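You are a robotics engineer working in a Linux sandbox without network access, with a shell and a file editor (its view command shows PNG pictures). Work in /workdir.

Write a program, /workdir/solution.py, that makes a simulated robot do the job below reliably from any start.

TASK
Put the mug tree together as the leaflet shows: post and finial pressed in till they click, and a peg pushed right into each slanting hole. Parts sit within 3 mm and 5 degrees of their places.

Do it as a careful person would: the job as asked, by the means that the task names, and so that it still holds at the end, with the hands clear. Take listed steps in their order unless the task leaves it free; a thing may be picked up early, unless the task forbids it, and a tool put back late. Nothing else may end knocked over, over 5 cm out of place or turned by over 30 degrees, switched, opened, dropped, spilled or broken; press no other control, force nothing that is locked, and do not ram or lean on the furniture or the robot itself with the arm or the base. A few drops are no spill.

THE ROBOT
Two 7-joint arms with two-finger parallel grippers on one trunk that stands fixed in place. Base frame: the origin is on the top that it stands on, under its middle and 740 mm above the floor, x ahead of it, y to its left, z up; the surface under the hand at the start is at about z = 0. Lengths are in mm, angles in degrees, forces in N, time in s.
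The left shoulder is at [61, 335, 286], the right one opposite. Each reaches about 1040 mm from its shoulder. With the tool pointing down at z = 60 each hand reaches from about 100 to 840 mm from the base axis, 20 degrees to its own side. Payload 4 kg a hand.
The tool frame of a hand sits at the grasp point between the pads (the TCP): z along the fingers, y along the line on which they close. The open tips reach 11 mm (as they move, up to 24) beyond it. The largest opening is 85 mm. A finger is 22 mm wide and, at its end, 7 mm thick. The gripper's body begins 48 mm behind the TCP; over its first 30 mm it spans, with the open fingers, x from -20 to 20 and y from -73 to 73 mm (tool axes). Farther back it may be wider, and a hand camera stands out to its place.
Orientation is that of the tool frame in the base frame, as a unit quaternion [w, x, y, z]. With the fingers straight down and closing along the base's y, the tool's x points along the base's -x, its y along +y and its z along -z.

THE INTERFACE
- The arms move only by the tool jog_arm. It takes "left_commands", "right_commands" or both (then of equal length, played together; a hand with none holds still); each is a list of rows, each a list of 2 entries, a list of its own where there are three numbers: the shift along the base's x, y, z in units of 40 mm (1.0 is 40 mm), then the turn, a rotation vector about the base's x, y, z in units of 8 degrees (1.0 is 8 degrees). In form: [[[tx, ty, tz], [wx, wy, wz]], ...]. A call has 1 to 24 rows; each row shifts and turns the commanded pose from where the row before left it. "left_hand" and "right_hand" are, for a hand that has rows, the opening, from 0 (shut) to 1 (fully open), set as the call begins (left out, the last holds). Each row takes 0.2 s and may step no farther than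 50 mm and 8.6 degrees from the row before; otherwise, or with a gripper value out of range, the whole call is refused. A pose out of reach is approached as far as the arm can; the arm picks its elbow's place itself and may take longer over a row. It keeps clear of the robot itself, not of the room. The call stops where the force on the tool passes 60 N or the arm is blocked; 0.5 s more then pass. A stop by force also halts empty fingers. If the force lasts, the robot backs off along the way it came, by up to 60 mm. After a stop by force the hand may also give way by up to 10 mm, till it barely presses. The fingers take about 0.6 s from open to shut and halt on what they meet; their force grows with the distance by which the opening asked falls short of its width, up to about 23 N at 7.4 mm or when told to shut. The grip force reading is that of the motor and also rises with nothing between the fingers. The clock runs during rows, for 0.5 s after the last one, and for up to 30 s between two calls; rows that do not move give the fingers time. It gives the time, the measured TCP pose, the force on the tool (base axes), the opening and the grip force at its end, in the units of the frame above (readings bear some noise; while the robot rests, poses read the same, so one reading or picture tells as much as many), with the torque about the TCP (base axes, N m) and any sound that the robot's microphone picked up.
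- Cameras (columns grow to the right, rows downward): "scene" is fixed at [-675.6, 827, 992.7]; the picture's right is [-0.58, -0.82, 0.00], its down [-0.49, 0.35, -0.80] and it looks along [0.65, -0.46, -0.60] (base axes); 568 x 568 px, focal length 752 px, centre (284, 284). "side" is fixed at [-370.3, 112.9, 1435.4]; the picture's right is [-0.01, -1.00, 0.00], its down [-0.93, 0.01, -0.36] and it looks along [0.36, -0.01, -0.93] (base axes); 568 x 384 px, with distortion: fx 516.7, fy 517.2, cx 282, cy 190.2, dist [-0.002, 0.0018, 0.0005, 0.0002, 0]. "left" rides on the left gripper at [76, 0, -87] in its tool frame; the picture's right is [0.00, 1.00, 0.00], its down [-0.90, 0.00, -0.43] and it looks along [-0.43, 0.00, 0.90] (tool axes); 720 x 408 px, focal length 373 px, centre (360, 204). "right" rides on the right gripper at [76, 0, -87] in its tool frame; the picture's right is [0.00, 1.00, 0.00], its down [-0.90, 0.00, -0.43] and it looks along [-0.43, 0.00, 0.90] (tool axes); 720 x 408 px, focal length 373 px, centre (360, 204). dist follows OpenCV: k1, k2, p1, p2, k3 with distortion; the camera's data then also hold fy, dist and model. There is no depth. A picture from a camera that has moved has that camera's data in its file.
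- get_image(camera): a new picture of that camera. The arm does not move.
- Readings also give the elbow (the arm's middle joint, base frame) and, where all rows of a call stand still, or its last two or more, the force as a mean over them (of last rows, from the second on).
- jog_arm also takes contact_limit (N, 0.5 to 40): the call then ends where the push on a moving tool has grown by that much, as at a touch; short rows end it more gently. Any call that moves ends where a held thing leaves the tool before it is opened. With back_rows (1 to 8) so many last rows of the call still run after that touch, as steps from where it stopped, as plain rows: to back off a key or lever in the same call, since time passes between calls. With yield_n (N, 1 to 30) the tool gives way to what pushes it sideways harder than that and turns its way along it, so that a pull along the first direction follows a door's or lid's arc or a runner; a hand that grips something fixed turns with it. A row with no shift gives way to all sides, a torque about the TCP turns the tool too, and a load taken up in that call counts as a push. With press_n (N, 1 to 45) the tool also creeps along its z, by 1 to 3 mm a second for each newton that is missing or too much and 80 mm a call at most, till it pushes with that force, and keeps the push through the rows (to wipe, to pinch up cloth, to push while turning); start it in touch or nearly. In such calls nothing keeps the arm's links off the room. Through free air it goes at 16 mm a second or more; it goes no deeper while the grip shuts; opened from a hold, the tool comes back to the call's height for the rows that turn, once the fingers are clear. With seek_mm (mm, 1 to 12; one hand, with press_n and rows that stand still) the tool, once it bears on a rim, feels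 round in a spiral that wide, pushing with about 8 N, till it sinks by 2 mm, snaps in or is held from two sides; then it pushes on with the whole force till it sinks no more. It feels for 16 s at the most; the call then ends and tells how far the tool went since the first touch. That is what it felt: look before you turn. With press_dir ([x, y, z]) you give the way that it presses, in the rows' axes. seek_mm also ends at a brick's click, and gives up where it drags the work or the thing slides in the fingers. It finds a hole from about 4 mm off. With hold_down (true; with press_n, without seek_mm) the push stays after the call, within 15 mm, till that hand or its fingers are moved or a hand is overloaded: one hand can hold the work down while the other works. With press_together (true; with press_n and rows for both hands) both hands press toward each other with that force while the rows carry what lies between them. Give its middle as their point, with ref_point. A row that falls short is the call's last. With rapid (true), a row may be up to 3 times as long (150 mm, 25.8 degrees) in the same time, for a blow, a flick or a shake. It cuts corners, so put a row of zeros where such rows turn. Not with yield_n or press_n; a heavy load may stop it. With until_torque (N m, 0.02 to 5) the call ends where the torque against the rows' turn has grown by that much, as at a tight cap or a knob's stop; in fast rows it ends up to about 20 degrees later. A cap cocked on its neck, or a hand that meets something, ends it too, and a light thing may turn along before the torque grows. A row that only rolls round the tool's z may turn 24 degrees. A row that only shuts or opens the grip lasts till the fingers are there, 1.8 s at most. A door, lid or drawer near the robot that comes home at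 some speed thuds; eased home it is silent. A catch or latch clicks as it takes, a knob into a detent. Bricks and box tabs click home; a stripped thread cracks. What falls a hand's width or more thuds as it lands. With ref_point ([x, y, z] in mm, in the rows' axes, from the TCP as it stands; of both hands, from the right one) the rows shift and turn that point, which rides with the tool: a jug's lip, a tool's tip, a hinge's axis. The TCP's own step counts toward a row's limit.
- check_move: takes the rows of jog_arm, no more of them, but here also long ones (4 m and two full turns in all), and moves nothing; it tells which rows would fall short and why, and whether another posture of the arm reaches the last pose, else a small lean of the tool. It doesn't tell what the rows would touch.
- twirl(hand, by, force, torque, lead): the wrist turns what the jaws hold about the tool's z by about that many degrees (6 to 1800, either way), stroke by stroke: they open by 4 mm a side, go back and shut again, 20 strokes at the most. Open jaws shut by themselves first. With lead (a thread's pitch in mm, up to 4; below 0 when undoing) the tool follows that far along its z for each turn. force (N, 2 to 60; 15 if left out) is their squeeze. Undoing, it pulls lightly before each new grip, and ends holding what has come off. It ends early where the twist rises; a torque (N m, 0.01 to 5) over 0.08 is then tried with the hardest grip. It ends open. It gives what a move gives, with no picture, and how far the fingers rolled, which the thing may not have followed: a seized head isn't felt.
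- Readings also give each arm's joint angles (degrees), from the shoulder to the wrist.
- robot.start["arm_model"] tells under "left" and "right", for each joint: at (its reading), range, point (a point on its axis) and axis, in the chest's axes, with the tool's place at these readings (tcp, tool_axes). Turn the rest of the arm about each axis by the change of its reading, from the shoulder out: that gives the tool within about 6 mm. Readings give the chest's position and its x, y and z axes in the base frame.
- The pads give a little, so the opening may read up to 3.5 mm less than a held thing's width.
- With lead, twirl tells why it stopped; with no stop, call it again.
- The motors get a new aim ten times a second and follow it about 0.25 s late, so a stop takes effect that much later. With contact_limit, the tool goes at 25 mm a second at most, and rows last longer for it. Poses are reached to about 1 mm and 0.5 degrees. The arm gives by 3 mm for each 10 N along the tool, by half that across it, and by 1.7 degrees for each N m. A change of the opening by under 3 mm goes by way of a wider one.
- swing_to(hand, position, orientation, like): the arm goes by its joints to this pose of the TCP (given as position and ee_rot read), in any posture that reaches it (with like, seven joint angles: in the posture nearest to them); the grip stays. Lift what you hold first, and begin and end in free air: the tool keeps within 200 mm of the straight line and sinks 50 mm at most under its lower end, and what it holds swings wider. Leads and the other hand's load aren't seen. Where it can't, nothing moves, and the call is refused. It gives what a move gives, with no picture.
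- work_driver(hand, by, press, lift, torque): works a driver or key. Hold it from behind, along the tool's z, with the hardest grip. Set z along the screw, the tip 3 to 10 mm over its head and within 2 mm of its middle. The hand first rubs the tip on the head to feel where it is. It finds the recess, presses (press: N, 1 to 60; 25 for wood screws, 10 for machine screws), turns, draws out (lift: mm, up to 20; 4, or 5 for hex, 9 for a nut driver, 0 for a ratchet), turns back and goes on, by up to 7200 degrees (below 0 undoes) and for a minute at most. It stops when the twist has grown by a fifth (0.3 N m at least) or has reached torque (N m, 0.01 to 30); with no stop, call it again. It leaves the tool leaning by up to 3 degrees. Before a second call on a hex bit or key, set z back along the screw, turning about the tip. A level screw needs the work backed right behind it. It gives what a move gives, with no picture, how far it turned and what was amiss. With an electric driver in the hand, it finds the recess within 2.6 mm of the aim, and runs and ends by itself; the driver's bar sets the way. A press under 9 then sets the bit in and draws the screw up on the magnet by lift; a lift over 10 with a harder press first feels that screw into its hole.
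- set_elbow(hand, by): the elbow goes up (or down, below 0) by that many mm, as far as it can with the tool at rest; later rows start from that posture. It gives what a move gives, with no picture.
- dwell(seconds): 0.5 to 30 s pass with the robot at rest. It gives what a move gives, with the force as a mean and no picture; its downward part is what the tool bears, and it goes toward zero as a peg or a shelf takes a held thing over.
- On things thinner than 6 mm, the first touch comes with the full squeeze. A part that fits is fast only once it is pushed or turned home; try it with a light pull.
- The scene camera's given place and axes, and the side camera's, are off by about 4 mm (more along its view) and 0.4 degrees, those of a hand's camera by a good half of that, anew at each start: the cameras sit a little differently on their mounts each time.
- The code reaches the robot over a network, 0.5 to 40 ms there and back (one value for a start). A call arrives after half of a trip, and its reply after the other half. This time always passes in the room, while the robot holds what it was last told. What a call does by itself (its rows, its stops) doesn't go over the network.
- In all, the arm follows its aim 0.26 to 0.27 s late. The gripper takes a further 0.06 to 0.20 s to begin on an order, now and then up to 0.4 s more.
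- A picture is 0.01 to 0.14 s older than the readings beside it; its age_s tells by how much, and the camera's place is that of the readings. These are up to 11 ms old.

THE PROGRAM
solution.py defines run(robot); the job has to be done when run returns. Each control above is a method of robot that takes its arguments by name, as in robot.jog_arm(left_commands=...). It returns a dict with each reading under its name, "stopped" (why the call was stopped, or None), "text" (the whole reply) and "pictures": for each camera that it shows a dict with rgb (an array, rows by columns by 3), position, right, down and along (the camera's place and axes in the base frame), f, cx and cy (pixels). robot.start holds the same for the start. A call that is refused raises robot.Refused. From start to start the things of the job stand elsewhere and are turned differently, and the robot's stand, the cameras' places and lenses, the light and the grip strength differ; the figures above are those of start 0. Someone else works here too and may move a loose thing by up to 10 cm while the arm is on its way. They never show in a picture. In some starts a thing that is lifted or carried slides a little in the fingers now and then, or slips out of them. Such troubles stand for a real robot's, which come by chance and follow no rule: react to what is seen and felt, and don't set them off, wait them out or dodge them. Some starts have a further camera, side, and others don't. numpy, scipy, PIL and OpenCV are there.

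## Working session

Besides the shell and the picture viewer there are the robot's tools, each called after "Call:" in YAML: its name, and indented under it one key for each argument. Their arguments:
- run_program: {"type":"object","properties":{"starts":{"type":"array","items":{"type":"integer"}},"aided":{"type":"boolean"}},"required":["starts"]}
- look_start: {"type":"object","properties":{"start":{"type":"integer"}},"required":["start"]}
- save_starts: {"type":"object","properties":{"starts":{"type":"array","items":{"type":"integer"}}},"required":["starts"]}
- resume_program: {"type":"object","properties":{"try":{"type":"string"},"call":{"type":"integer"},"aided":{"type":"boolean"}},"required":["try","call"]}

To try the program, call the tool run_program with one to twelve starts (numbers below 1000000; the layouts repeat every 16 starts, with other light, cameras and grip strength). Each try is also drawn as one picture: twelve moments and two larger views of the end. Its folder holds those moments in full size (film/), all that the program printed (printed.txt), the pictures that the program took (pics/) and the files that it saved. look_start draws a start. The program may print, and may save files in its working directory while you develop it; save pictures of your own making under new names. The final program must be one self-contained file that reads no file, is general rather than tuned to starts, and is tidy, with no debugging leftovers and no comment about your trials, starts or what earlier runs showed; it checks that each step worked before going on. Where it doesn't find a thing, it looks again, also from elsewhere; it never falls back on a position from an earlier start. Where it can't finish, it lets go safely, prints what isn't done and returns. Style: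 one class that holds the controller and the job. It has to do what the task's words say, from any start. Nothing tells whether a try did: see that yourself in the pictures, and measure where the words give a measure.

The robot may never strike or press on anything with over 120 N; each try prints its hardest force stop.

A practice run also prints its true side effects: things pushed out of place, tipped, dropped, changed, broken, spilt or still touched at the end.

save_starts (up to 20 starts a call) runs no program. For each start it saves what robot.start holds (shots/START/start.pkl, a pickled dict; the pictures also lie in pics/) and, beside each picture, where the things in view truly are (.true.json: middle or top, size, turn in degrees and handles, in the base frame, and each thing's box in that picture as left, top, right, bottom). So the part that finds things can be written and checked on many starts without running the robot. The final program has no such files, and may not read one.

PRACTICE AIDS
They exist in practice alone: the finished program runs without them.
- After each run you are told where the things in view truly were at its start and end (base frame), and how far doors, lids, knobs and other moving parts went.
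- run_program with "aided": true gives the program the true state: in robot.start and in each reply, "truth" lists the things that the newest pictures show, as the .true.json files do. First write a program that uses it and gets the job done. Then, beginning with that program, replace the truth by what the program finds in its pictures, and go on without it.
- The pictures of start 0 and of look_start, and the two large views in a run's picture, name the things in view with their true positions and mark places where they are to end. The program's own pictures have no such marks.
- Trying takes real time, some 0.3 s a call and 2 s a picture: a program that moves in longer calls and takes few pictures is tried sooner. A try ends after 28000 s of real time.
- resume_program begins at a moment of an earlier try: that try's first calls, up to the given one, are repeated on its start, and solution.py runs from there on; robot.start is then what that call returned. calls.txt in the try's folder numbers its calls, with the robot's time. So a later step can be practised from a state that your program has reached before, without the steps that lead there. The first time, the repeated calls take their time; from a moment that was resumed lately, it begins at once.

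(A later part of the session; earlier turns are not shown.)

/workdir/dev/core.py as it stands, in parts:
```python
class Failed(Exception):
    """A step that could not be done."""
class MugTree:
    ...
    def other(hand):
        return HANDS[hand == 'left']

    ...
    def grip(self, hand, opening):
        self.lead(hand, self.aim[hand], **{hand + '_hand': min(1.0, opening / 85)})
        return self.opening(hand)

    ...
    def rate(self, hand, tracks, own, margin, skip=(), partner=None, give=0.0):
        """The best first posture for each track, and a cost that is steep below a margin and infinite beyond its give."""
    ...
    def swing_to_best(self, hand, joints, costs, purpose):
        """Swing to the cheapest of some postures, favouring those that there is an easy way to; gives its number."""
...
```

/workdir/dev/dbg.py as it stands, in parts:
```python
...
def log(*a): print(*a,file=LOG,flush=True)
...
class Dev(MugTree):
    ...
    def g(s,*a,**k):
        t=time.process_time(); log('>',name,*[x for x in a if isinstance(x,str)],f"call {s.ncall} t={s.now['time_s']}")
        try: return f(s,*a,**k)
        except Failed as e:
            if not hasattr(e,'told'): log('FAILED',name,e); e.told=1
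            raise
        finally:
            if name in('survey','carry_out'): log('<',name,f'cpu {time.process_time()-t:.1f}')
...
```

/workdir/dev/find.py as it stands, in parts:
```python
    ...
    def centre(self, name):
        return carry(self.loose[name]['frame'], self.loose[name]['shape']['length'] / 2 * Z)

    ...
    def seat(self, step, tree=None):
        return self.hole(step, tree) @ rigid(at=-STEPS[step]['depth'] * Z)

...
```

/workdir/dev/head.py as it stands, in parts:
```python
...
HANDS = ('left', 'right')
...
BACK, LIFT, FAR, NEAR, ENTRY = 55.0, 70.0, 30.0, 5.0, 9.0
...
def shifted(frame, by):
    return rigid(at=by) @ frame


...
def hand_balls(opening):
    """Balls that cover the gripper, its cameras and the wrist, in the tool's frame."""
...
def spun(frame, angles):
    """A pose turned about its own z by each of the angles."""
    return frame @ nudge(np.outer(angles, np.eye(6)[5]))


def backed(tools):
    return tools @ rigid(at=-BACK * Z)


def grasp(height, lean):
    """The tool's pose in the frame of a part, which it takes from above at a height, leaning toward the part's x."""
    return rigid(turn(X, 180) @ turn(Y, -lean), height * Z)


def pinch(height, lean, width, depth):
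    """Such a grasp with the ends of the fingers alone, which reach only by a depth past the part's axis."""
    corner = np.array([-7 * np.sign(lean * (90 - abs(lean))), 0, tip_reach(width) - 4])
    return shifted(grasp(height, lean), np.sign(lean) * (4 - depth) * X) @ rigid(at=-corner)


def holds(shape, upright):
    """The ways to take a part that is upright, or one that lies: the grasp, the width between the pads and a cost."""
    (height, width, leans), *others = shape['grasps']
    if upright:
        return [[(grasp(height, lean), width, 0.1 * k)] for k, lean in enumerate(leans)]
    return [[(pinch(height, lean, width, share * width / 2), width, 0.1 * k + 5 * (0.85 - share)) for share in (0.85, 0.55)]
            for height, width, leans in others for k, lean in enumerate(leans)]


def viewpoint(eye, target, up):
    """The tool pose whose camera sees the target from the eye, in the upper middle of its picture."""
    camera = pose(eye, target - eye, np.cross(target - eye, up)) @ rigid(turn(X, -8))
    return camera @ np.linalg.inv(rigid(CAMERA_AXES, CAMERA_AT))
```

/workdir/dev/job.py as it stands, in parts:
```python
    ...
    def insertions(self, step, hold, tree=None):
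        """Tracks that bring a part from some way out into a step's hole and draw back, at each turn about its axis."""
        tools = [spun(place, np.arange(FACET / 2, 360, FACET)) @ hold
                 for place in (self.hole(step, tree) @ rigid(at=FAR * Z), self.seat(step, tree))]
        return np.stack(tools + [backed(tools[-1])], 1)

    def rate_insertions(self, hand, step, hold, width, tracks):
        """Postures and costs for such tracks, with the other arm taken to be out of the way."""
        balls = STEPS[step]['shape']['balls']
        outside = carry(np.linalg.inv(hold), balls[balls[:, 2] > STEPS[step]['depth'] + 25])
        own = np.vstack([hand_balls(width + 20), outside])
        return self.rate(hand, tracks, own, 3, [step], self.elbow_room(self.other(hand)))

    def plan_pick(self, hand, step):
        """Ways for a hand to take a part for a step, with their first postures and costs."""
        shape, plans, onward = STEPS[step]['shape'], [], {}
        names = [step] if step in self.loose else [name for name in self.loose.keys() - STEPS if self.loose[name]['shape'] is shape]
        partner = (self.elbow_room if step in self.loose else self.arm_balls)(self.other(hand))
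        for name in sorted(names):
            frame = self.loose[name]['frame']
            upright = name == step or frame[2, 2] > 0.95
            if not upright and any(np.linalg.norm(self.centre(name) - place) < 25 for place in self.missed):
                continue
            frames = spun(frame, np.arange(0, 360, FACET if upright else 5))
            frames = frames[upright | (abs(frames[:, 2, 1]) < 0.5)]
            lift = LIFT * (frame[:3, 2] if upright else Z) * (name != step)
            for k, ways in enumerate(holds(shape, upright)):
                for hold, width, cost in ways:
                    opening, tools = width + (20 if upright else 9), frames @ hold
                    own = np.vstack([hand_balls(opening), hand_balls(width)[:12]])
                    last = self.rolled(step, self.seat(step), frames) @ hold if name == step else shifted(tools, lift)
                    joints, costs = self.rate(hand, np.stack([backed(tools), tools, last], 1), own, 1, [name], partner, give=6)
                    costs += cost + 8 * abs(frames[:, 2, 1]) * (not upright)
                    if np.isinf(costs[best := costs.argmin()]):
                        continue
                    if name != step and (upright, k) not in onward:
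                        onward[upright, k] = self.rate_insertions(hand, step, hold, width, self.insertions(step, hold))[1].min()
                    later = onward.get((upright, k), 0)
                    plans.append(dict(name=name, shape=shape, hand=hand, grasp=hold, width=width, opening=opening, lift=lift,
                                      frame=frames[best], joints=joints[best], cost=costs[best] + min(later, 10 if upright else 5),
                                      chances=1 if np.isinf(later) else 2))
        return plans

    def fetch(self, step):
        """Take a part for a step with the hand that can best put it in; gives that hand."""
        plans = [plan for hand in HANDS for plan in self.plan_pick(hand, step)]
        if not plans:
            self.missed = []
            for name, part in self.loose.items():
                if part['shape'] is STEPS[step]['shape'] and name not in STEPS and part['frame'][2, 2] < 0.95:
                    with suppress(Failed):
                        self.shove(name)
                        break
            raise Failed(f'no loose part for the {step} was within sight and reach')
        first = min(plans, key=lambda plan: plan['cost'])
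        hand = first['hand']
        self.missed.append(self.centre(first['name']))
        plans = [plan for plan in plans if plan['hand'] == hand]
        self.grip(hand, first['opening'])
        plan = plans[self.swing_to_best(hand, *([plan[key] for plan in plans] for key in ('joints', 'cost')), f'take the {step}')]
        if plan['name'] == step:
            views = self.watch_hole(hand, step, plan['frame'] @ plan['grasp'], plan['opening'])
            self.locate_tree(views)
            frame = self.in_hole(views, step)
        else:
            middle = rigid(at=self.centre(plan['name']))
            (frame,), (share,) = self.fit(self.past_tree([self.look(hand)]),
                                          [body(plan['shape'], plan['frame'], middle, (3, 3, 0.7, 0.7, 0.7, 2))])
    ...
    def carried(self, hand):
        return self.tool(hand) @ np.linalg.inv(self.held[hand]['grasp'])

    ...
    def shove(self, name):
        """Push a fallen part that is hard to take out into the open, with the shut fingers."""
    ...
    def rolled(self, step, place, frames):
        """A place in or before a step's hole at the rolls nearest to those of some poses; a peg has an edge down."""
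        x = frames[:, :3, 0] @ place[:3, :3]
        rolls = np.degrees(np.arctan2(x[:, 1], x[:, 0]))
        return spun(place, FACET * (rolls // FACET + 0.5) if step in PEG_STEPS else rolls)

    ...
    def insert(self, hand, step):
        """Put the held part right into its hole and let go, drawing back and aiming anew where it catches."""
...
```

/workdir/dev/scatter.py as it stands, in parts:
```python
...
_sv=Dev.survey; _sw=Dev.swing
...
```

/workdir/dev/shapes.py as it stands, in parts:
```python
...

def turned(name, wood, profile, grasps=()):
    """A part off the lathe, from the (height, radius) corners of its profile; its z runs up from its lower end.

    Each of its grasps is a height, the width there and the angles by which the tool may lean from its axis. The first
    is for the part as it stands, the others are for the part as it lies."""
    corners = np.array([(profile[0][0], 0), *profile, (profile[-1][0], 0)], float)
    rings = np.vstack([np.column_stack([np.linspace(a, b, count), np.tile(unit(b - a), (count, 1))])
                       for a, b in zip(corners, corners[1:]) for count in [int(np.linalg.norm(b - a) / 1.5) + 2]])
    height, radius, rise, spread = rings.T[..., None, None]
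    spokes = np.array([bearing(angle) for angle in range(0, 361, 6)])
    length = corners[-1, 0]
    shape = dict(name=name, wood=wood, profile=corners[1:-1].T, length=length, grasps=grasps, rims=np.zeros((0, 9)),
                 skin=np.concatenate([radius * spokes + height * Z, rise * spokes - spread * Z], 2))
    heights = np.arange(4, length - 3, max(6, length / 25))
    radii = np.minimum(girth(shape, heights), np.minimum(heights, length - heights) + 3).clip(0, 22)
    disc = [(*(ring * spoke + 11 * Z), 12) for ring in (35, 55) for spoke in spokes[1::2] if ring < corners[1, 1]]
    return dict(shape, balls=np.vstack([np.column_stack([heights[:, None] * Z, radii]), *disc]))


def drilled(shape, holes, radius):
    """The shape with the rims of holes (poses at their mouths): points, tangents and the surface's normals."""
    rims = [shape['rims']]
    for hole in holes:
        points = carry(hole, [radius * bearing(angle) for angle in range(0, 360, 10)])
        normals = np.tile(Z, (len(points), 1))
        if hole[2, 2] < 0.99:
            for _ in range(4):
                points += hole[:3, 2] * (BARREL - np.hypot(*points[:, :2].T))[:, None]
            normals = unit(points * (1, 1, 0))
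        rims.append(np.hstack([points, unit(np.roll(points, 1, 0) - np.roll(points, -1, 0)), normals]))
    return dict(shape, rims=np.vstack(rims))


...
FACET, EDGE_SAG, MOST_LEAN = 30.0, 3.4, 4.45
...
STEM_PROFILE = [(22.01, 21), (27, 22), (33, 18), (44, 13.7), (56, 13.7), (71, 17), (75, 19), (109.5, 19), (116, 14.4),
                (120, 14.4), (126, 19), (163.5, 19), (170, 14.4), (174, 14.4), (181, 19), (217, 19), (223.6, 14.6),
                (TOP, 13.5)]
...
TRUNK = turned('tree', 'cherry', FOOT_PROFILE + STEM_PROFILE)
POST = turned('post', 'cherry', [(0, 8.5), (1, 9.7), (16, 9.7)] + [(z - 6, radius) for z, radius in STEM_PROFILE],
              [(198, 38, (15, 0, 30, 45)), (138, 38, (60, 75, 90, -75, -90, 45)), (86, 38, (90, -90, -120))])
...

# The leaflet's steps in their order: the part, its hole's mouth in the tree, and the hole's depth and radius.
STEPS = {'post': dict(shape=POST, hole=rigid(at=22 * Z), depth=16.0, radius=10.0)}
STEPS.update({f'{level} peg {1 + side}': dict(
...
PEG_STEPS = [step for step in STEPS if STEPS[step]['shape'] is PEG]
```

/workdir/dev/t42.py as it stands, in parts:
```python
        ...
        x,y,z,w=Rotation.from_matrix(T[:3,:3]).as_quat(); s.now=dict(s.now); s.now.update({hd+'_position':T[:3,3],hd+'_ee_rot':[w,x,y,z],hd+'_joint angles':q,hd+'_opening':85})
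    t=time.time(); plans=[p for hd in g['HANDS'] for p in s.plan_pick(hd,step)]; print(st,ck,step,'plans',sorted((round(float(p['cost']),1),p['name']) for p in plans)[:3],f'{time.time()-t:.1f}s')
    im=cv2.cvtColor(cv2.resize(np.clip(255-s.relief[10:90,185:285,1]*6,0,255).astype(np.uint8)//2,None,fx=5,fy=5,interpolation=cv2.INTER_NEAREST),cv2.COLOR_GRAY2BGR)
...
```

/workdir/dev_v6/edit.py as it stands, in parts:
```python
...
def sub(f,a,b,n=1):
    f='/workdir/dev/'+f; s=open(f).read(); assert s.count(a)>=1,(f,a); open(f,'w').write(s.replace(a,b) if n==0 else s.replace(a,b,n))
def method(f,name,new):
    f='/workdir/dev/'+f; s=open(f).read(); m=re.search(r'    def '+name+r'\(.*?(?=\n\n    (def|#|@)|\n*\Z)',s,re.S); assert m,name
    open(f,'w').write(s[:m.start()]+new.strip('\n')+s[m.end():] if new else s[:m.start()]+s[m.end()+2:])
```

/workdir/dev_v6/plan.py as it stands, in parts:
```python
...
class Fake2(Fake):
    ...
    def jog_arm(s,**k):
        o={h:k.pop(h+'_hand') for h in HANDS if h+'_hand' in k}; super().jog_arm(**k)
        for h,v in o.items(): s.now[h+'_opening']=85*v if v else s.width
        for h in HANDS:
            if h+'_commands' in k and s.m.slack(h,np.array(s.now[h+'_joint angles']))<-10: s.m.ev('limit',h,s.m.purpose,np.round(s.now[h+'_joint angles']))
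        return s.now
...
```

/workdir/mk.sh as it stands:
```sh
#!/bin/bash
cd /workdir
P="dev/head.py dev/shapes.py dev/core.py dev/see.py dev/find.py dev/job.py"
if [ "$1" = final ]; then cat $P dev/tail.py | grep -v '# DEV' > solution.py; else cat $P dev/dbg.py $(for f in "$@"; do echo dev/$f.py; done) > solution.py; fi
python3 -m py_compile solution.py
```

View /tmp/a.png

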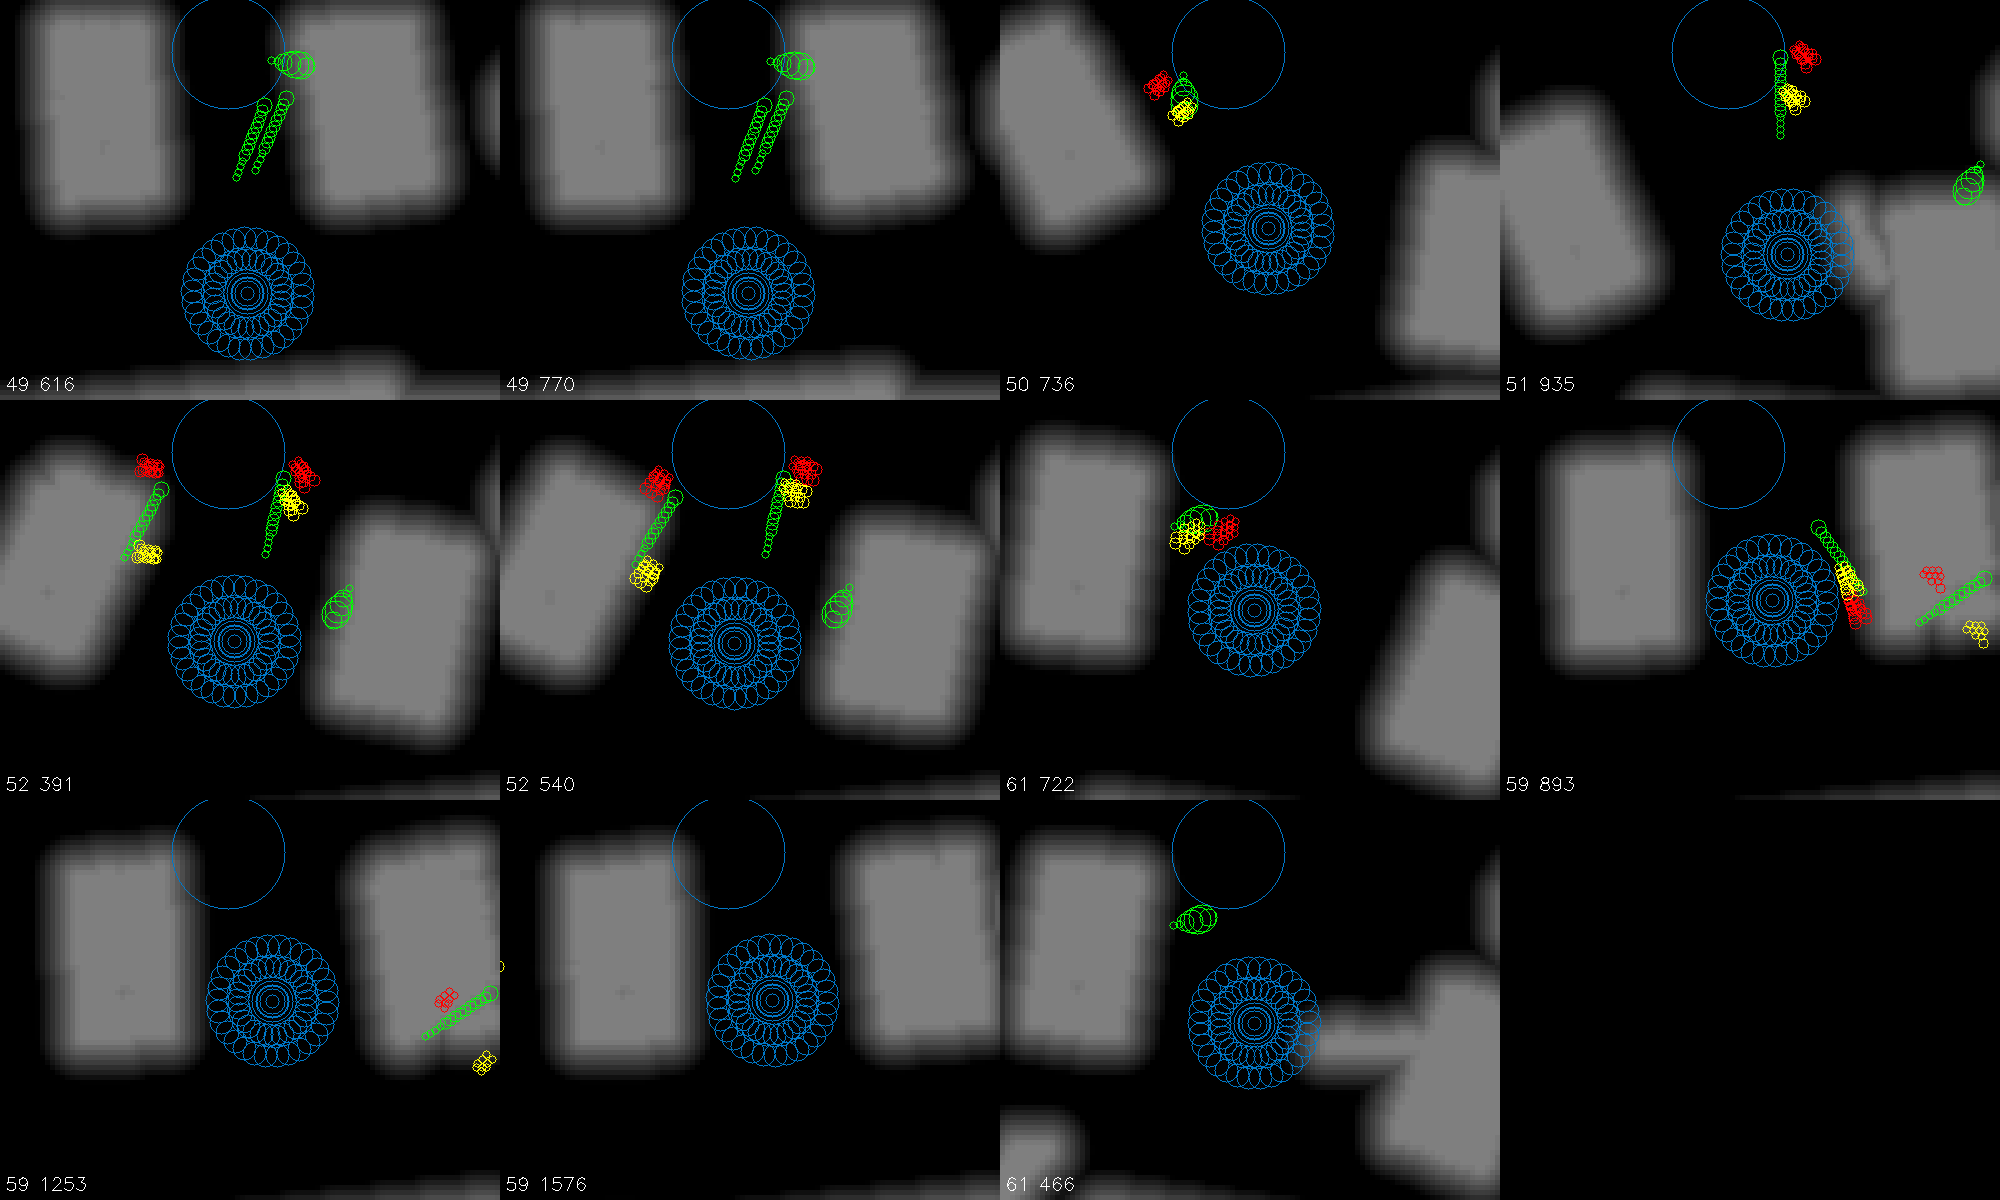

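```bash
cd /workdir; python3 - <<'E'
import sys,re
sys.path.insert(0,'/workdir/dev')
from edit import *
s=open('dev/head.py').read(); s=s[:s.index('def holds(')]+s[s.index('def viewpoint('):]; open('dev/head.py','w').write(s)
sub('shapes.py','''def turned(name, wood, profile, grasps=()):
    """A part off the lathe, from the (height, radius) corners of its profile; its z runs up from its lower end.

    Each of its grasps is a height, the width there and the angles by which the tool may lean from its axis. The first
    is for the part as it stands, the others are for the part as it lies."""
''','''def turned(name, wood, profile):
    """A part off the lathe, from the (height, radius) corners of its profile; its z runs up from its lower end."""
''')
sub('shapes.py',' grasps=grasps,','')
sub('shapes.py','''def drilled(''','''def graspable(shape, height, width, leans, places, best_lean):
    """The shape with the ways to take it (grasp, width, cost): at a height as it stands, at some places as it lies."""
    lying = [(pinch(at, lean, across, share * across / 2), across,
              k / 2 + abs(abs(lean) - best_lean) / 50 + (lean < 0) / 2 + 5 * (0.85 - share))
             for k, (at, across) in enumerate(places) for share in (0.85, 0.55)
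             for lean in [*range(35, 120, 10), *range(-65, -150, -10)]]
    return dict(shape, standing=[(grasp(height, lean), width, 0.1 * k) for k, lean in enumerate(leans)],
                lying=sorted(lying, key=lambda way: way[2]))


def drilled(''')
s=open('dev/shapes.py').read(); a=s.index("POST = turned("); b=s.index("\n# The leaflet's steps")
s=s[:a]+'''POST = turned('post', 'cherry', [(0, 8.5), (1, 9.7), (16, 9.7)] + [(z - 6, radius) for z, radius in STEM_PROFILE])
PEG = turned('peg', 'maple', [(0, 3.8), (1, 4.75), (22, 4.75), (29, 6.5), (70, 6.5), (75, 5.5), (80, 8), (85, 8), (89, 3.5)])
FINIAL = turned('finial', 'maple', [(0, 3.9), (1, 4.85), (10, 4.85), (10.01, 12.5), (13, 12.5), (17, 8.7), (24, 14), (36, 14),
                                    (47, 1.5)])
POST = graspable(POST, 198, 38, (15, 0, 30, 45), [(138, 38), (86, 38)], 70)
PEG = graspable(PEG, 76, 16, (30, 45, 15), [(82, 16), (62, 13), (35, 13), (12, 9.5)], 45)
FINIAL = graspable(FINIAL, 44, 28, (30, 15, 45, 0), [(30, 28)], 50)
'''+s[b:]; open('dev/shapes.py','w').write(s)
method('job.py','plan_pick','''
    def plan_pick(self, hand, step, name, onward):
        """Ways for a hand to take a part for a step; onward keeps the cost of putting it in with each grasp."""
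        shape, frame, plans = STEPS[step]['shape'], self.loose[name]['frame'], []
        upright = name == step or frame[2, 2] > 0.95
        if not upright and any(np.linalg.norm(self.centre(name) - place) < 25 for place in self.missed):
            return plans
        partner = (self.elbow_room if name == step else self.arm_balls)(self.other(hand))
        frames = spun(frame, np.arange(0, 360, FACET if upright else 5))
        frames = frames[upright | (abs(frames[:, 2, 1]) < 0.5)]
        tilts, lift = abs(frames[:, 2, 1]) * (not upright), LIFT * (frame[:3, 2] if upright else Z) * (name != step)
        for hold, width, cost in shape['standing' if upright else 'lying']:
            if len(plans) > 7 and min(plan['cost'] for plan in plans) < cost + 7:
                break
            opening, tools, key = width + (20 if upright else 9), frames @ hold, (hand, hold.tobytes())
            own = np.vstack([hand_balls(opening), hand_balls(width)[:12]])
            last = self.rolled(step, self.seat(step), frames) @ hold if name == step else shifted(tools, lift)
            joints, costs = self.rate(hand, np.stack([backed(tools), tools, last], 1), own, 1, [name], partner, give=5)
            if np.isinf(costs[best := np.argmin(costs + 8 * tilts)]):
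                continue
            if key not in onward:
                onward[key] = 0 if name == step else self.rate_insertions(hand, step, hold, width, self.insertions(step, hold))[1].min()
            cost += costs[best] + 8 * tilts[best] + min(onward[key], 10 if upright else 5)
            plans.append(dict(name=name, shape=shape, hand=hand, grasp=hold, width=width, opening=opening, lift=lift,
                              frame=frames[best], joints=joints[best], cost=cost, chances=1 + np.isfinite(onward[key])))
        return plans

    def choose(self, step):
        """Ways to take a part for a step, the best first; if there is none, a fallen part is pushed into the open."""
        names = [name for name in sorted(self.loose.keys() - STEPS) if self.loose[name]['shape'] is STEPS[step]['shape']]
        names, onward = [step] if step in self.loose else names, {}
        plans = [plan for hand in HANDS for name in names for plan in self.plan_pick(hand, step, name, onward)]
        if plans:
            return sorted(plans, key=lambda plan: plan['cost'])
        self.missed = []
        for name in names:
            if name != step and self.loose[name]['frame'][2, 2] < 0.95:
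                with suppress(Failed):
                    self.shove(name)
                    break
        raise Failed(f'no part for the {step} was within sight and reach')
''')
s=open('dev/job.py').read(); a=s.index("        plans = [plan for hand in HANDS for plan in self.plan_pick(hand, step)]"); b=s.index("        plan = plans[self.swing_to_best(")
s=s[:a]+'''        plans = self.choose(step)
        hand = plans[0]['hand']
        plans = [plan for plan in plans if plan['hand'] == hand]
        self.missed.append(self.centre(plans[0]['name']))
        self.grip(hand, plans[0]['opening'])
'''+s[b:]; open('dev/job.py','w').write(s)
sub('t42.py',"plans=[p for hd in g['HANDS'] for p in s.plan_pick(hd,step)]","plans=[p for hd in g['HANDS'] for n in s.loose if s.loose[n]['shape'] is g['STEPS'][step]['shape'] for p in s.plan_pick(hd,step,n,{})]")
sub('t42.py',"(round(float(p['cost']),1),p['name'])","(round(float(p['cost']),1),p['name'],p['hand'][0],p['width'],int(np.degrees(np.arccos(-p['grasp'][2,2]))),round(float(p['frame'][2,1]),2),int(p['chances']))")
E
cd dev; python3 t42.py | grep plans
```

```text
49 616 upper peg 1 plans [(15.4, 'peg 1', 'r', 9.5, 85, 0.09, 1), (15.4, 'peg 2', 'r', 16, 95, -0.42, 2), (15.7, 'peg 2', 'r', 13, 55, -0.5, 2)] 8.4s
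49 770 upper peg 1 plans [(14.6, 'peg 1', 'r', 9.5, 85, 0.09, 1), (14.7, 'peg 2', 'r', 16, 95, -0.42, 2), (15.0, 'peg 1', 'l', 9.5, 85, 0.09, 1)] 9.4s
50 736 finial plans [] 0.6s
51 935 upper peg 1 plans [(16.8, 'peg 0', 'r', 9.5, 65, -0.42, 1), (17.0, 'peg 0', 'r', 9.5, 65, -0.42, 1), (17.1, 'peg 0', 'r', 9.5, 75, -0.42, 1)] 5.9s
52 391 upper peg 1 plans [(10.3, 'peg 0', 'l', 16, 85, 0.26, 2), (10.5, 'peg 0', 'l', 16, 85, 0.26, 2), (11.3, 'peg 0', 'l', 16, 85, -0.26, 2)] 13.2s
52 540 upper peg 1 plans [(10.8, 'peg 1', 'l', 13, 95, 0.26, 2), (11.1, 'peg 1', 'l', 13, 85, 0.26, 2), (11.3, 'peg 1', 'l', 13, 95, 0.26, 2)] 11.0s
61 722 finial plans [] 0.7s
59 893 upper peg 1 plans [(5.6, 'peg 0', 'r', 13, 105, -0.0, 2), (5.7, 'peg 0', 'r', 16, 105, -0.0, 2), (6.0, 'peg 0', 'r', 16, 115, -0.0, 2)] 11.7s
59 1253 upper peg 2 plans [(7.2, 'peg 1', 'l', 16, 125, 0.0, 2), (7.5, 'peg 1', 'l', 16, 115, 0.17, 2), (7.7, 'peg 1', 'r', 13, 85, -0.09, 2)] 2.7s
59 1576 finial plans [(9.2, 'finial 0', 'l', 28, 115, -0.0, 1), (10.1, 'finial 0', 'l', 28, 115, -0.0, 1), (13.0, 'finial 0', 'r', 28, 125, 0.17, 1)] 1.8s
61 466 upper peg 1 plans [] 0.0s
```

```bash
cd /workdir; cat > dev/loop.py <<'E'

# ---- a drop in every step; the fallen part is used first
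_sw=Dev.swing; _of=Dev.offer; _ch=Dev.choose; _in=Dev.inspect; _sv=Dev.survey
def _swing(s,hand,path):
    if getattr(s,'cut',None) is None or hand not in s.held: return _sw(s,hand,path)
    d=np.append(0,np.cumsum(np.abs(np.diff(path,axis=0)).max(1))); at=s.cut*d[-1]; s.cut=None
    q=np.array([np.interp(at,d,c) for c in path.T])
    if at>3: _sw(s,hand,np.vstack([path[d<at-1],q]))
    log('DROP',s.step,s.carried(hand)[:3,3].round()); s.tries=0
    s.now=s.robot.jog_arm(**{hand+'_commands':[[[0,0,0],[0,0,0]]]*3,hand+'_hand':0.7}); s.ncall+=1
    s.grip(hand,0)
Dev.swing=_swing
def _offer(s,hand,step):
    s.dropped=getattr(s,'dropped',set())
    if step not in s.dropped:
        s.dropped.add(step); s.cut=np.random.default_rng(int(abs(s.tree[0,3]*1000))+len(s.dropped)).random()
    return _of(s,hand,step)
Dev.offer=_offer
def _choose(s,step):
    s.tries=getattr(s,'tries',9)+1
    same={n:p for n,p in s.loose.items() if p['shape'] is STEPS[step]['shape'] and n not in STEPS}
    fallen=[n for n,p in same.items() if p['frame'][2,2]<0.95]; bad=s.__dict__.setdefault('bad',[])
    if s.tries==7:
        bad+=[s.centre(n) for n in fallen]; log('GIVEUP',step)
    fallen=[n for n in fallen if not any(np.linalg.norm(s.centre(n)-b)<25 for b in bad)]
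    log('CHOOSE',step,s.tries,[(n,s.centre(n).round().tolist(),same[n]['frame'][:3,2].round(2).tolist()) for n in fallen])
    hide={n:s.loose.pop(n) for n,p in same.items() if n not in fallen and (fallen or p['frame'][2,2]<0.95)} if step not in s.loose else {}
    if len(hide)==len(same) and step not in s.loose and s.tries>7 and (bad or s.tries>9):
        s.loose.update(hide)
        if step=='finial' or step=='post': raise ZeroDivisionError('lost')
        s.gone=True; STEPS.pop(step); PEG_STEPS.remove(step); raise Failed('skipped')
    try:
        P=_ch(s,step); p=P[0]; log('  plan',p['name'],p['hand'],p['width'],'lean',int(np.degrees(np.arccos(np.clip(-p['grasp'][2,2],-1,1)))),'tilt',round(p['frame'][2,1],2),'chances',p['chances'],'cost',round(p['cost'],1)); return P
    finally: s.loose.update(hide)
Dev.choose=_choose
def _survey(s):
    s.nsv=getattr(s,'nsv',0)+1; s.skip=getattr(s,'tries',0)<3; _sv(s); s.skip=False
Dev.survey=_survey
Dev.inspect=lambda s: None if getattr(s,'skip',0) else _in(s)
E
./mk.sh ck loop
```

```text
(no output)
```

Call:
run_program:
  starts: [64,67,69,72,74,76]
  aided: true

```text
start 64: the program ran to its end; ended at 3094 s after 1411 calls; force stops 0; side effects: none; picture: runs/037_start64/film.png
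truly, at the start (base frame, mm): mug tree foot middle [175.0, 17.0, 11.0], turned 95.0 degrees; maple peg middle [3.0, 221.0, 45.0], turned -81.0 degrees; maple peg middle [11.0, 167.0, 45.0], turned -81.0 degrees; maple peg middle [57.0, 229.0, 45.0], turned -81.0 degrees; maple peg middle [65.0, 176.0, 45.0], turned -81.0 degrees; maple peg middle [111.0, 238.0, 45.0], turned -81.0 degrees; maple peg middle [120.0, 184.0, 45.0], turned -81.0 degrees; mug tree post middle [232.0, -262.0, 120.0], turned 161.0 degrees; maple finial middle [0.0, -144.0, 24.0], turned -46.0 degrees; leaflet middle [427.0, -17.0, 133.0], turned -83.0 degrees; leaflet middle [447.0, 570.0, 133.0], turned -90.0 degrees; yellow pen blank middle [255.0, 420.0, 40.0], turned -90.0 degrees; end bushing middle [207.0, 420.0, 27.0], turned -90.0 degrees; post board middle [128.0, -130.0, 9.0], turned -90.0 degrees; purple pen blank middle [255.0, 720.0, 44.0], turned -90.0 degrees; right peg board middle [183.0, 420.0, 20.0], turned -90.0 degrees
truly, at the end (base frame, mm): mug tree foot middle [177.0, 17.0, 11.0], turned 65.0 degrees; maple peg middle [215.0, -3.0, 219.0], turned -74.0 degrees; maple peg middle [178.0, -26.0, 165.0], turned 19.0 degrees; maple peg middle [140.0, 37.0, 219.0], turned -29.0 degrees; maple peg middle [141.0, -6.0, 111.0], turned 121.0 degrees; maple peg middle [177.0, 59.0, 165.0], turned 22.0 degrees; maple peg middle [214.0, 38.0, 111.0], turned 137.0 degrees; mug tree post middle [177.0, 17.0, 126.0], turned -149.0 degrees; maple finial middle [-9.0, -143.0, 14.0], turned -48.0 degrees; yellow pen blank middle [255.0, 420.0, 40.0], turned -90.0 degrees; leaflet middle [447.0, 570.0, 133.0], turned -90.0 degrees; end bushing middle [207.0, 420.0, 27.0],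 turned -90.0 degrees; black spacer middle [159.0, 420.0, 25.0], turned -90.0 degrees; knurled mandrel nut middle [198.0, 345.0, 8.0], turned -90.0 degrees; right peg board middle [183.0, 420.0, 20.0], turned -90.0 degrees
Looking again, since the post has slipped out of the fingers.
Looking again, since the left arm finds no way to put in the post.
Looking again, since the peg has slipped out of the fingers.
Looking again, since the peg has slipped out of the fingers.
Looking again, since the left arm finds no way to put in the lower peg 2.
Looking again, since the peg has slipped out of the fingers.
Looking again, since the peg has slipped out of the fingers.
Looking again, since the peg has slipped out of the fingers.
Looking again, since the peg has slipped out of the fingers.
Looking again, since the finial is not where it was.
Looking again, since the finial is not where it was.
Looking again, since the fingers missed the finial.
Looking again, since the finial is not where it was.
Looking again, since the finial is not where it was.
Looking again, since the finial is not where it was.
Looking again, since the finial is not where it was.
Looking again, since the finial is not where it was.
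Looking again, since the finial is not where it was.
Looking again, since no part for the finial was within sight and reach.
Not done: finial.

start 67: the program ran to its end; ended at 2806 s after 1377 calls; force stops 0; side effects: none; picture: runs/037_start67/film.png
truly, at the start (base frame, mm): mug tree foot middle [202.0, 56.0, 11.0], turned 14.0 degrees; maple peg middle [179.0, 243.0, 45.0], turned -84.0 degrees; maple peg middle [184.0, 189.0, 45.0], turned -84.0 degrees; maple peg middle [234.0, 249.0, 45.0], turned -84.0 degrees; maple peg middle [239.0, 195.0, 45.0], turned -84.0 degrees; maple peg middle [288.0, 254.0, 45.0], turned -84.0 degrees; maple peg middle [294.0, 201.0, 45.0], turned -84.0 degrees; mug tree post middle [350.0, 47.0, 20.0], turned 175.0 degrees; maple finial middle [123.0, -179.0, 32.0], turned -68.0 degrees; leaflet middle [447.0, 570.0, 133.0], turned -90.0 degrees; leaflet middle [471.0, 118.0, 133.0], turned -96.0 degrees; post board middle [165.0, -163.0, 9.0], turned -68.0 degrees; dowel board middle [236.0, 222.0, 9.0], turned -84.0 degrees; yellow pen blank middle [255.0, 420.0, 40.0], turned -90.0 degrees; right peg board middle [183.0, 420.0, 20.0], turned -90.0 degrees; left peg board middle [183.0, 720.0, 20.0], turned -90.0 degrees
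truly, at the end (base frame, mm): mug tree foot middle [201.0, 48.0, 11.0], turned 5.0 degrees; maple peg middle [165.0, 26.0, 165.0], turned 111.0 degrees; maple peg middle [200.0, 91.0, 219.0], turned -33.0 degrees; maple peg middle [163.0, 68.0, 111.0], turned -73.0 degrees; maple peg middle [239.0, 29.0, 111.0], turned -133.0 degrees; maple peg middle [237.0, 72.0, 165.0], turned 160.0 degrees; maple peg middle [203.0, 6.0, 219.0], turned 22.0 degrees; mug tree post middle [201.0, 48.0, 126.0], turned -28.0 degrees; maple finial middle [201.0, 48.0, 260.0], turned -159.0 degrees; yellow pen blank middle [255.0, 420.0, 40.0], turned -90.0 degrees; leaflet middle [447.0, 570.0, 133.0], turned -90.0 degrees; black spacer middle [159.0, 420.0, 25.0], turned -90.0 degrees; knurled mandrel nut middle [198.0, 345.0, 8.0], turned -90.0 degrees; right peg board middle [183.0, 420.0, 20.0], turned -90.0 degrees
Looking again, since stopped in row 6 (right hand): the force on the tool changed by as much as was asked; the commanded pose now lies on the row's line, as far along as the tool got.
Looking again, since no part for the post was within sight and reach.
Looking again, since stopped in row 6 (right hand): the force on the tool changed by as much as was asked; the commanded pose now lies on the row's line, as far along as the tool got.
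Looking again, since no part for the post was within sight and reach.
Looking again, since stopped in row 6 (left hand): the force on the tool changed by as much as was asked; the commanded pose now lies on the row's line, as far along as the tool got.
Looking again, since no part for the post was within sight and reach.
Looking again, since stopped in row 6 (right hand): the force on the tool changed by as much as was asked; the commanded pose now lies on the row's line, as far along as the tool got.
Looking again, since no part for the post was within sight and reach.
Looking again, since the post has slipped out of the fingers.
Looking again, since the peg has slipped out of the fingers.
Looking again, since the peg has slipped out of the fingers.
Looking again, since the peg has slipped out of the fingers.
Looking again, since the peg has slipped out of the fingers.
Looking again, since the peg has slipped out of the fingers.
Looking again, since the peg has slipped out of the fingers.
Looking again, since the peg has slipped out of the fingers.
Looking again, since the finial has slipped out of the fingers.
The mug tree is put together.

start 69: the program ran to its end; ended at 2865 s after 1333 calls; force stops 0; side effects: none; picture: runs/037_start69/film.png
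truly, at the start (base frame, mm): mug tree foot middle [245.0, 37.0, 11.0], turned 96.0 degrees; maple peg middle [-3.0, 163.0, 45.0], turned -81.0 degrees; maple peg middle [5.0, 109.0, 45.0], turned -81.0 degrees; maple peg middle [51.0, 171.0, 45.0], turned -81.0 degrees; maple peg middle [60.0, 118.0, 45.0], turned -81.0 degrees; maple peg middle [106.0, 179.0, 45.0], turned -81.0 degrees; maple peg middle [114.0, 126.0, 45.0], turned -81.0 degrees; mug tree post middle [159.0, 18.0, 20.0], turned 0.0 degrees; maple finial middle [194.0, -158.0, 32.0], turned -80.0 degrees; leaflet middle [457.0, 58.0, 133.0], turned -93.0 degrees; leaflet middle [447.0, 570.0, 133.0], turned -90.0 degrees; yellow pen blank middle [255.0, 420.0, 40.0], turned -90.0 degrees; end bushing middle [207.0, 420.0, 27.0], turned -90.0 degrees; post board middle [238.0, -149.0, 9.0], turned -80.0 degrees; knurled mandrel nut middle [198.0, 345.0, 8.0], turned -90.0 degrees; right peg board middle [183.0, 420.0, 20.0], turned -90.0 degrees
truly, at the end (base frame, mm): mug tree foot middle [245.0, 35.0, 11.0], turned 96.0 degrees; maple peg middle [204.0, 48.0, 111.0], turned -65.0 degrees; maple peg middle [286.0, 22.0, 111.0], turned 115.0 degrees; maple peg middle [213.0, 7.0, 165.0], turned -49.0 degrees; maple peg middle [238.0, 77.0, 219.0], turned -78.0 degrees; maple peg middle [70.0, 78.0, 7.0], turned -80.0 degrees; maple peg middle [277.0, 64.0, 165.0], turned -140.0 degrees; mug tree post middle [245.0, 35.0, 126.0], turned -18.0 degrees; maple finial middle [245.0, 35.0, 260.0], turned -6.0 degrees; yellow pen blank middle [255.0, 420.0, 40.0], turned -90.0 degrees; end bushing middle [207.0, 420.0, 27.0], turned -90.0 degrees; black spacer middle [159.0, 420.0, 25.0], turned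 -90.0 degrees; nylon washer middle [111.0, 420.0, 29.0], turned -90.0 degrees; knurled mandrel nut middle [198.0, 345.0, 8.0], turned -90.0 degrees; right peg board middle [183.0, 420.0, 20.0], turned -90.0 degrees; leaflet middle [447.0, 570.0, 133.0], turned -90.0 degrees
Looking again, since the post is not to be seen in the hand.
Looking again, since the peg has slipped out of the fingers.
Looking again, since the peg has slipped out of the fingers.
Looking again, since the left arm finds no way to put in the lower peg 2.
Looking again, since the peg has slipped out of the fingers.
Looking again, since the peg has slipped out of the fingers.
Looking again, since stopped in row 5 (right hand): the force on the tool changed by as much as was asked; the commanded pose now lies on the row's line, as far along as the tool got.
Looking again, since no part for the middle peg 2 was within sight and reach.
Looking again, since stopped in row 5 (right hand): the force on the tool changed by as much as was asked; the commanded pose now lies on the row's line, as far along as the tool got.
Looking again, since no part for the middle peg 2 was within sight and reach.
Looking again, since the peg has slipped out of the fingers.
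Looking again, since no part for the upper peg 2 was within sight and reach.
Looking again, since no part for the upper peg 2 was within sight and reach.
Looking again, since no part for the upper peg 2 was within sight and reach.
Looking again, since no part for the upper peg 2 was within sight and reach.
Looking again, since no part for the upper peg 2 was within sight and reach.
Looking again, since skipped.
Looking again, since the finial has slipped out of the fingers.
Looking again, since stopped in row 6 (right hand): the force on the tool changed by as much as was asked; the commanded pose now lies on the row's line, as far along as the tool got.
Looking again, since no part for the finial was within sight and reach.
Looking again, since no part for the upper peg 1 was within sight and reach.
Not done: upper peg 1.

start 72: the program ran to its end; ended at 3354 s after 1524 calls; force stops 0; side effects: none; picture: runs/037_start72/film.png
truly, at the start (base frame, mm): mug tree foot middle [161.0, 31.0, 11.0], turned 0.0 degrees; maple peg middle [86.0, 206.0, 45.0], turned -79.0 degrees; maple peg middle [96.0, 153.0, 45.0], turned -79.0 degrees; maple peg middle [140.0, 216.0, 45.0], turned -79.0 degrees; maple peg middle [150.0, 163.0, 45.0], turned -79.0 degrees; maple peg middle [194.0, 226.0, 45.0], turned -79.0 degrees; maple peg middle [204.0, 173.0, 45.0], turned -79.0 degrees; mug tree post middle [151.0, -205.0, 120.0], turned -62.0 degrees; maple finial middle [82.0, -226.0, 24.0], turned -148.0 degrees; leaflet middle [438.0, 23.0, 133.0], turned -91.0 degrees; leaflet middle [447.0, 570.0, 133.0], turned -90.0 degrees; yellow pen blank middle [255.0, 420.0, 40.0], turned -90.0 degrees; end bushing middle [207.0, 420.0, 27.0],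 turned -90.0 degrees; knurled mandrel nut middle [198.0, 345.0, 8.0], turned -90.0 degrees; post board middle [128.0, -130.0, 9.0], turned -90.0 degrees; right peg board middle [183.0, 420.0, 20.0], turned -90.0 degrees
truly, at the end (base frame, mm): mug tree foot middle [165.0, 32.0, 11.0], turned 31.0 degrees; maple peg middle [71.0, 87.0, 7.0], turned 163.0 degrees; maple peg middle [44.0, 29.0, 7.0], turned -104.0 degrees; maple peg middle [129.0, 10.0, 165.0], turned 123.0 degrees; maple peg middle [202.0, 54.0, 165.0], turned 120.0 degrees; maple peg middle [127.0, 53.0, 111.0], turned -121.0 degrees; maple peg middle [203.0, 13.0, 111.0], turned 150.0 degrees; mug tree post middle [165.0, 32.0, 126.0], turned 151.0 degrees; maple finial middle [265.0, -260.0, 18.0], turned 118.0 degrees; yellow pen blank middle [255.0, 420.0, 40.0], turned -90.0 degrees; leaflet middle [447.0, 570.0, 133.0], turned -90.0 degrees; end bushing middle [207.0, 420.0, 27.0], turned -90.0 degrees; black spacer middle [159.0, 420.0, 25.0], turned -90.0 degrees; knurled mandrel nut middle [198.0, 345.0, 8.0], turned -90.0 degrees; right peg board middle [183.0, 420.0, 20.0], turned -90.0 degrees
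Looking again, since the post has slipped out of the fingers.
Looking again, since the peg has slipped out of the fingers.
Looking again, since the peg has slipped out of the fingers.
Looking again, since the peg is not where it was.
Looking again, since no part for the lower peg 2 was within sight and reach.
Looking again, since no part for the lower peg 2 was within sight and reach.
Looking again, since no part for the lower peg 2 was within sight and reach.
Looking again, since no part for the lower peg 2 was within sight and reach.
Looking again, since no part for the lower peg 2 was within sight and reach.
Looking again, since the peg has slipped out of the fingers.
Looking again, since the right arm finds no way to put in the middle peg 1.
Looking again, since the peg has slipped out of the fingers.
Looking again, since the peg has slipped out of the fingers.
Looking again, since stopped in row 5 (right hand): the force on the tool changed by as much as was asked; the commanded pose now lies on the row's line, as far along as the tool got.
Looking again, since no part for the upper peg 1 was within sight and reach.
Looking again, since stopped in row 6 (right hand): the force on the tool changed by as much as was asked; the commanded pose now lies on the row's line, as far along as the tool got.
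Looking again, since no part for the upper peg 1 was within sight and reach.
Looking again, since stopped in row 6 (right hand): the force on the tool changed by as much as was asked; the commanded pose now lies on the row's line, as far along as the tool got.
Looking again, since no part for the upper peg 1 was within sight and reach.
Looking again, since skipped.
Looking again, since skipped.
Looking again, since the finial has slipped out of the fingers.
Not done: finial.

start 74: the program ran to its end; ended at 2068 s after 1050 calls; force stops 0; side effects: none; picture: runs/037_start74/film.png
truly, at the start (base frame, mm): mug tree foot middle [254.0, 19.0, 11.0], turned -17.0 degrees; maple peg middle [99.0, 217.0, 45.0], turned -88.0 degrees; maple peg middle [100.0, 163.0, 45.0], turned -88.0 degrees; maple peg middle [154.0, 218.0, 45.0], turned -88.0 degrees; maple peg middle [155.0, 164.0, 45.0], turned -88.0 degrees; maple peg middle [209.0, 220.0, 45.0], turned -88.0 degrees; maple peg middle [210.0, 166.0, 45.0], turned -88.0 degrees; mug tree post middle [303.0, -148.0, 120.0], turned -96.0 degrees; maple finial middle [134.0, -267.0, 24.0], turned -9.0 degrees; leaflet middle [447.0, 570.0, 133.0], turned -90.0 degrees; leaflet middle [489.0, 68.0, 133.0], turned -101.0 degrees; yellow pen blank middle [255.0, 420.0, 40.0], turned -90.0 degrees; end bushing middle [207.0, 420.0, 27.0], turned -90.0 degrees; post board middle [128.0, -130.0, 9.0], turned -90.0 degrees; knurled mandrel nut middle [198.0, 345.0, 8.0], turned -90.0 degrees; right peg board middle [183.0, 420.0, 20.0], turned -90.0 degrees
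truly, at the end (base frame, mm): mug tree foot middle [259.0, 21.0, 11.0], turned -32.0 degrees; maple peg middle [221.0, 41.0, 165.0], turned -104.0 degrees; maple peg middle [262.0, -22.0, 111.0], turned 134.0 degrees; maple peg middle [295.0, 43.0, 219.0], turned 86.0 degrees; maple peg middle [223.0, -4.0, 219.0], turned -60.0 degrees; maple peg middle [297.0, 1.0, 165.0], turned -98.0 degrees; maple peg middle [256.0, 63.0, 111.0], turned 37.0 degrees; mug tree post middle [259.0, 21.0, 126.0], turned -86.0 degrees; maple finial middle [259.0, 21.0, 260.0], turned -34.0 degrees; yellow pen blank middle [255.0, 420.0, 40.0], turned -90.0 degrees; leaflet middle [447.0, 570.0, 133.0], turned -90.0 degrees; end bushing middle [207.0, 420.0, 27.0], turned -90.0 degrees; knurled mandrel nut middle [198.0, 345.0, 8.0], turned -90.0 degrees; right peg board middle [183.0, 420.0, 20.0], turned -90.0 degrees
Looking again, since the post has slipped out of the fingers.
Looking again, since the peg has slipped out of the fingers.
Looking again, since the peg has slipped out of the fingers.
Looking again, since the left arm finds no way to put in the lower peg 2.
Looking again, since the peg has slipped out of the fingers.
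Looking again, since the left arm finds no way to put in the middle peg 1.
Looking again, since the peg has slipped out of the fingers.
Looking again, since the peg has slipped out of the fingers.
Looking again, since the peg has slipped out of the fingers.
Looking again, since the finial has slipped out of the fingers.
The mug tree is put together.

start 76: the program ran to its end; ended at 2080 s after 1033 calls; force stops 1, the hardest at 73 N; side effects: none; picture: runs/037_start76/film.png
truly, at the start (base frame, mm): mug tree foot middle [206.0, 32.0, 11.0], turned -108.0 degrees; maple peg middle [169.0, 222.0, 45.0], turned -82.0 degrees; maple peg middle [176.0, 169.0, 45.0], turned -82.0 degrees; maple peg middle [223.0, 230.0, 45.0], turned -82.0 degrees; maple peg middle [231.0, 176.0, 45.0], turned -82.0 degrees; maple peg middle [277.0, 238.0, 45.0], turned -82.0 degrees; maple peg middle [285.0, 184.0, 45.0], turned -82.0 degrees; mug tree post middle [256.0, -152.0, 120.0], turned -147.0 degrees; maple finial middle [26.0, -145.0, 32.0], turned -97.0 degrees; leaflet middle [495.0, 57.0, 133.0], turned -94.0 degrees; leaflet middle [447.0, 570.0, 133.0], turned -90.0 degrees; yellow pen blank middle [255.0, 420.0, 40.0], turned -90.0 degrees; end bushing middle [207.0, 420.0, 27.0], turned -90.0 degrees; knurled mandrel nut middle [198.0, 345.0, 8.0], turned -90.0 degrees; right peg board middle [183.0, 420.0, 20.0], turned -90.0 degrees; dowel board middle [227.0, 203.0, 9.0], turned -82.0 degrees
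truly, at the end (base frame, mm): mug tree foot middle [203.0, 29.0, 11.0], turned -94.0 degrees; maple peg middle [166.0, 51.0, 219.0], turned -135.0 degrees; maple peg middle [241.0, 8.0, 219.0], turned 56.0 degrees; maple peg middle [202.0, -14.0, 165.0], turned -164.0 degrees; maple peg middle [204.0, 72.0, 165.0], turned -136.0 degrees; maple peg middle [166.0, 8.0, 111.0], turned 80.0 degrees; maple peg middle [240.0, 51.0, 111.0], turned -104.0 degrees; mug tree post middle [203.0, 29.0, 126.0], turned -150.0 degrees; maple finial middle [203.0, 29.0, 260.0], turned -70.0 degrees; yellow pen blank middle [255.0, 420.0, 40.0], turned -90.0 degrees; leaflet middle [447.0, 570.0, 133.0], turned -90.0 degrees; end bushing middle [207.0, 420.0, 27.0], turned -90.0 degrees; knurled mandrel nut middle [198.0, 345.0, 8.0], turned -90.0 degrees; right peg board middle [183.0, 420.0, 20.0], turned -90.0 degrees
Looking again, since the post has slipped out of the fingers.
Looking again, since the peg has slipped out of the fingers.
Looking again, since stopped (left hand): the force on the tool passed its limit at 73 N (the readings are from after the stop); the commanded pose is now the measured one.
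Looking again, since no part for the lower peg 1 was within sight and reach.
Looking again, since the peg has slipped out of the fingers.
Looking again, since the peg has slipped out of the fingers.
Looking again, since the right arm finds no way to put in the middle peg 1.
Looking again, since the peg has slipped out of the fingers.
Looking again, since the peg has slipped out of the fingers.
Looking again, since the peg has slipped out of the fingers.
Looking again, since the finial has slipped out of the fingers.
Looking again, since the left arm finds no way to put in the finial.
The mug tree is put together.
```

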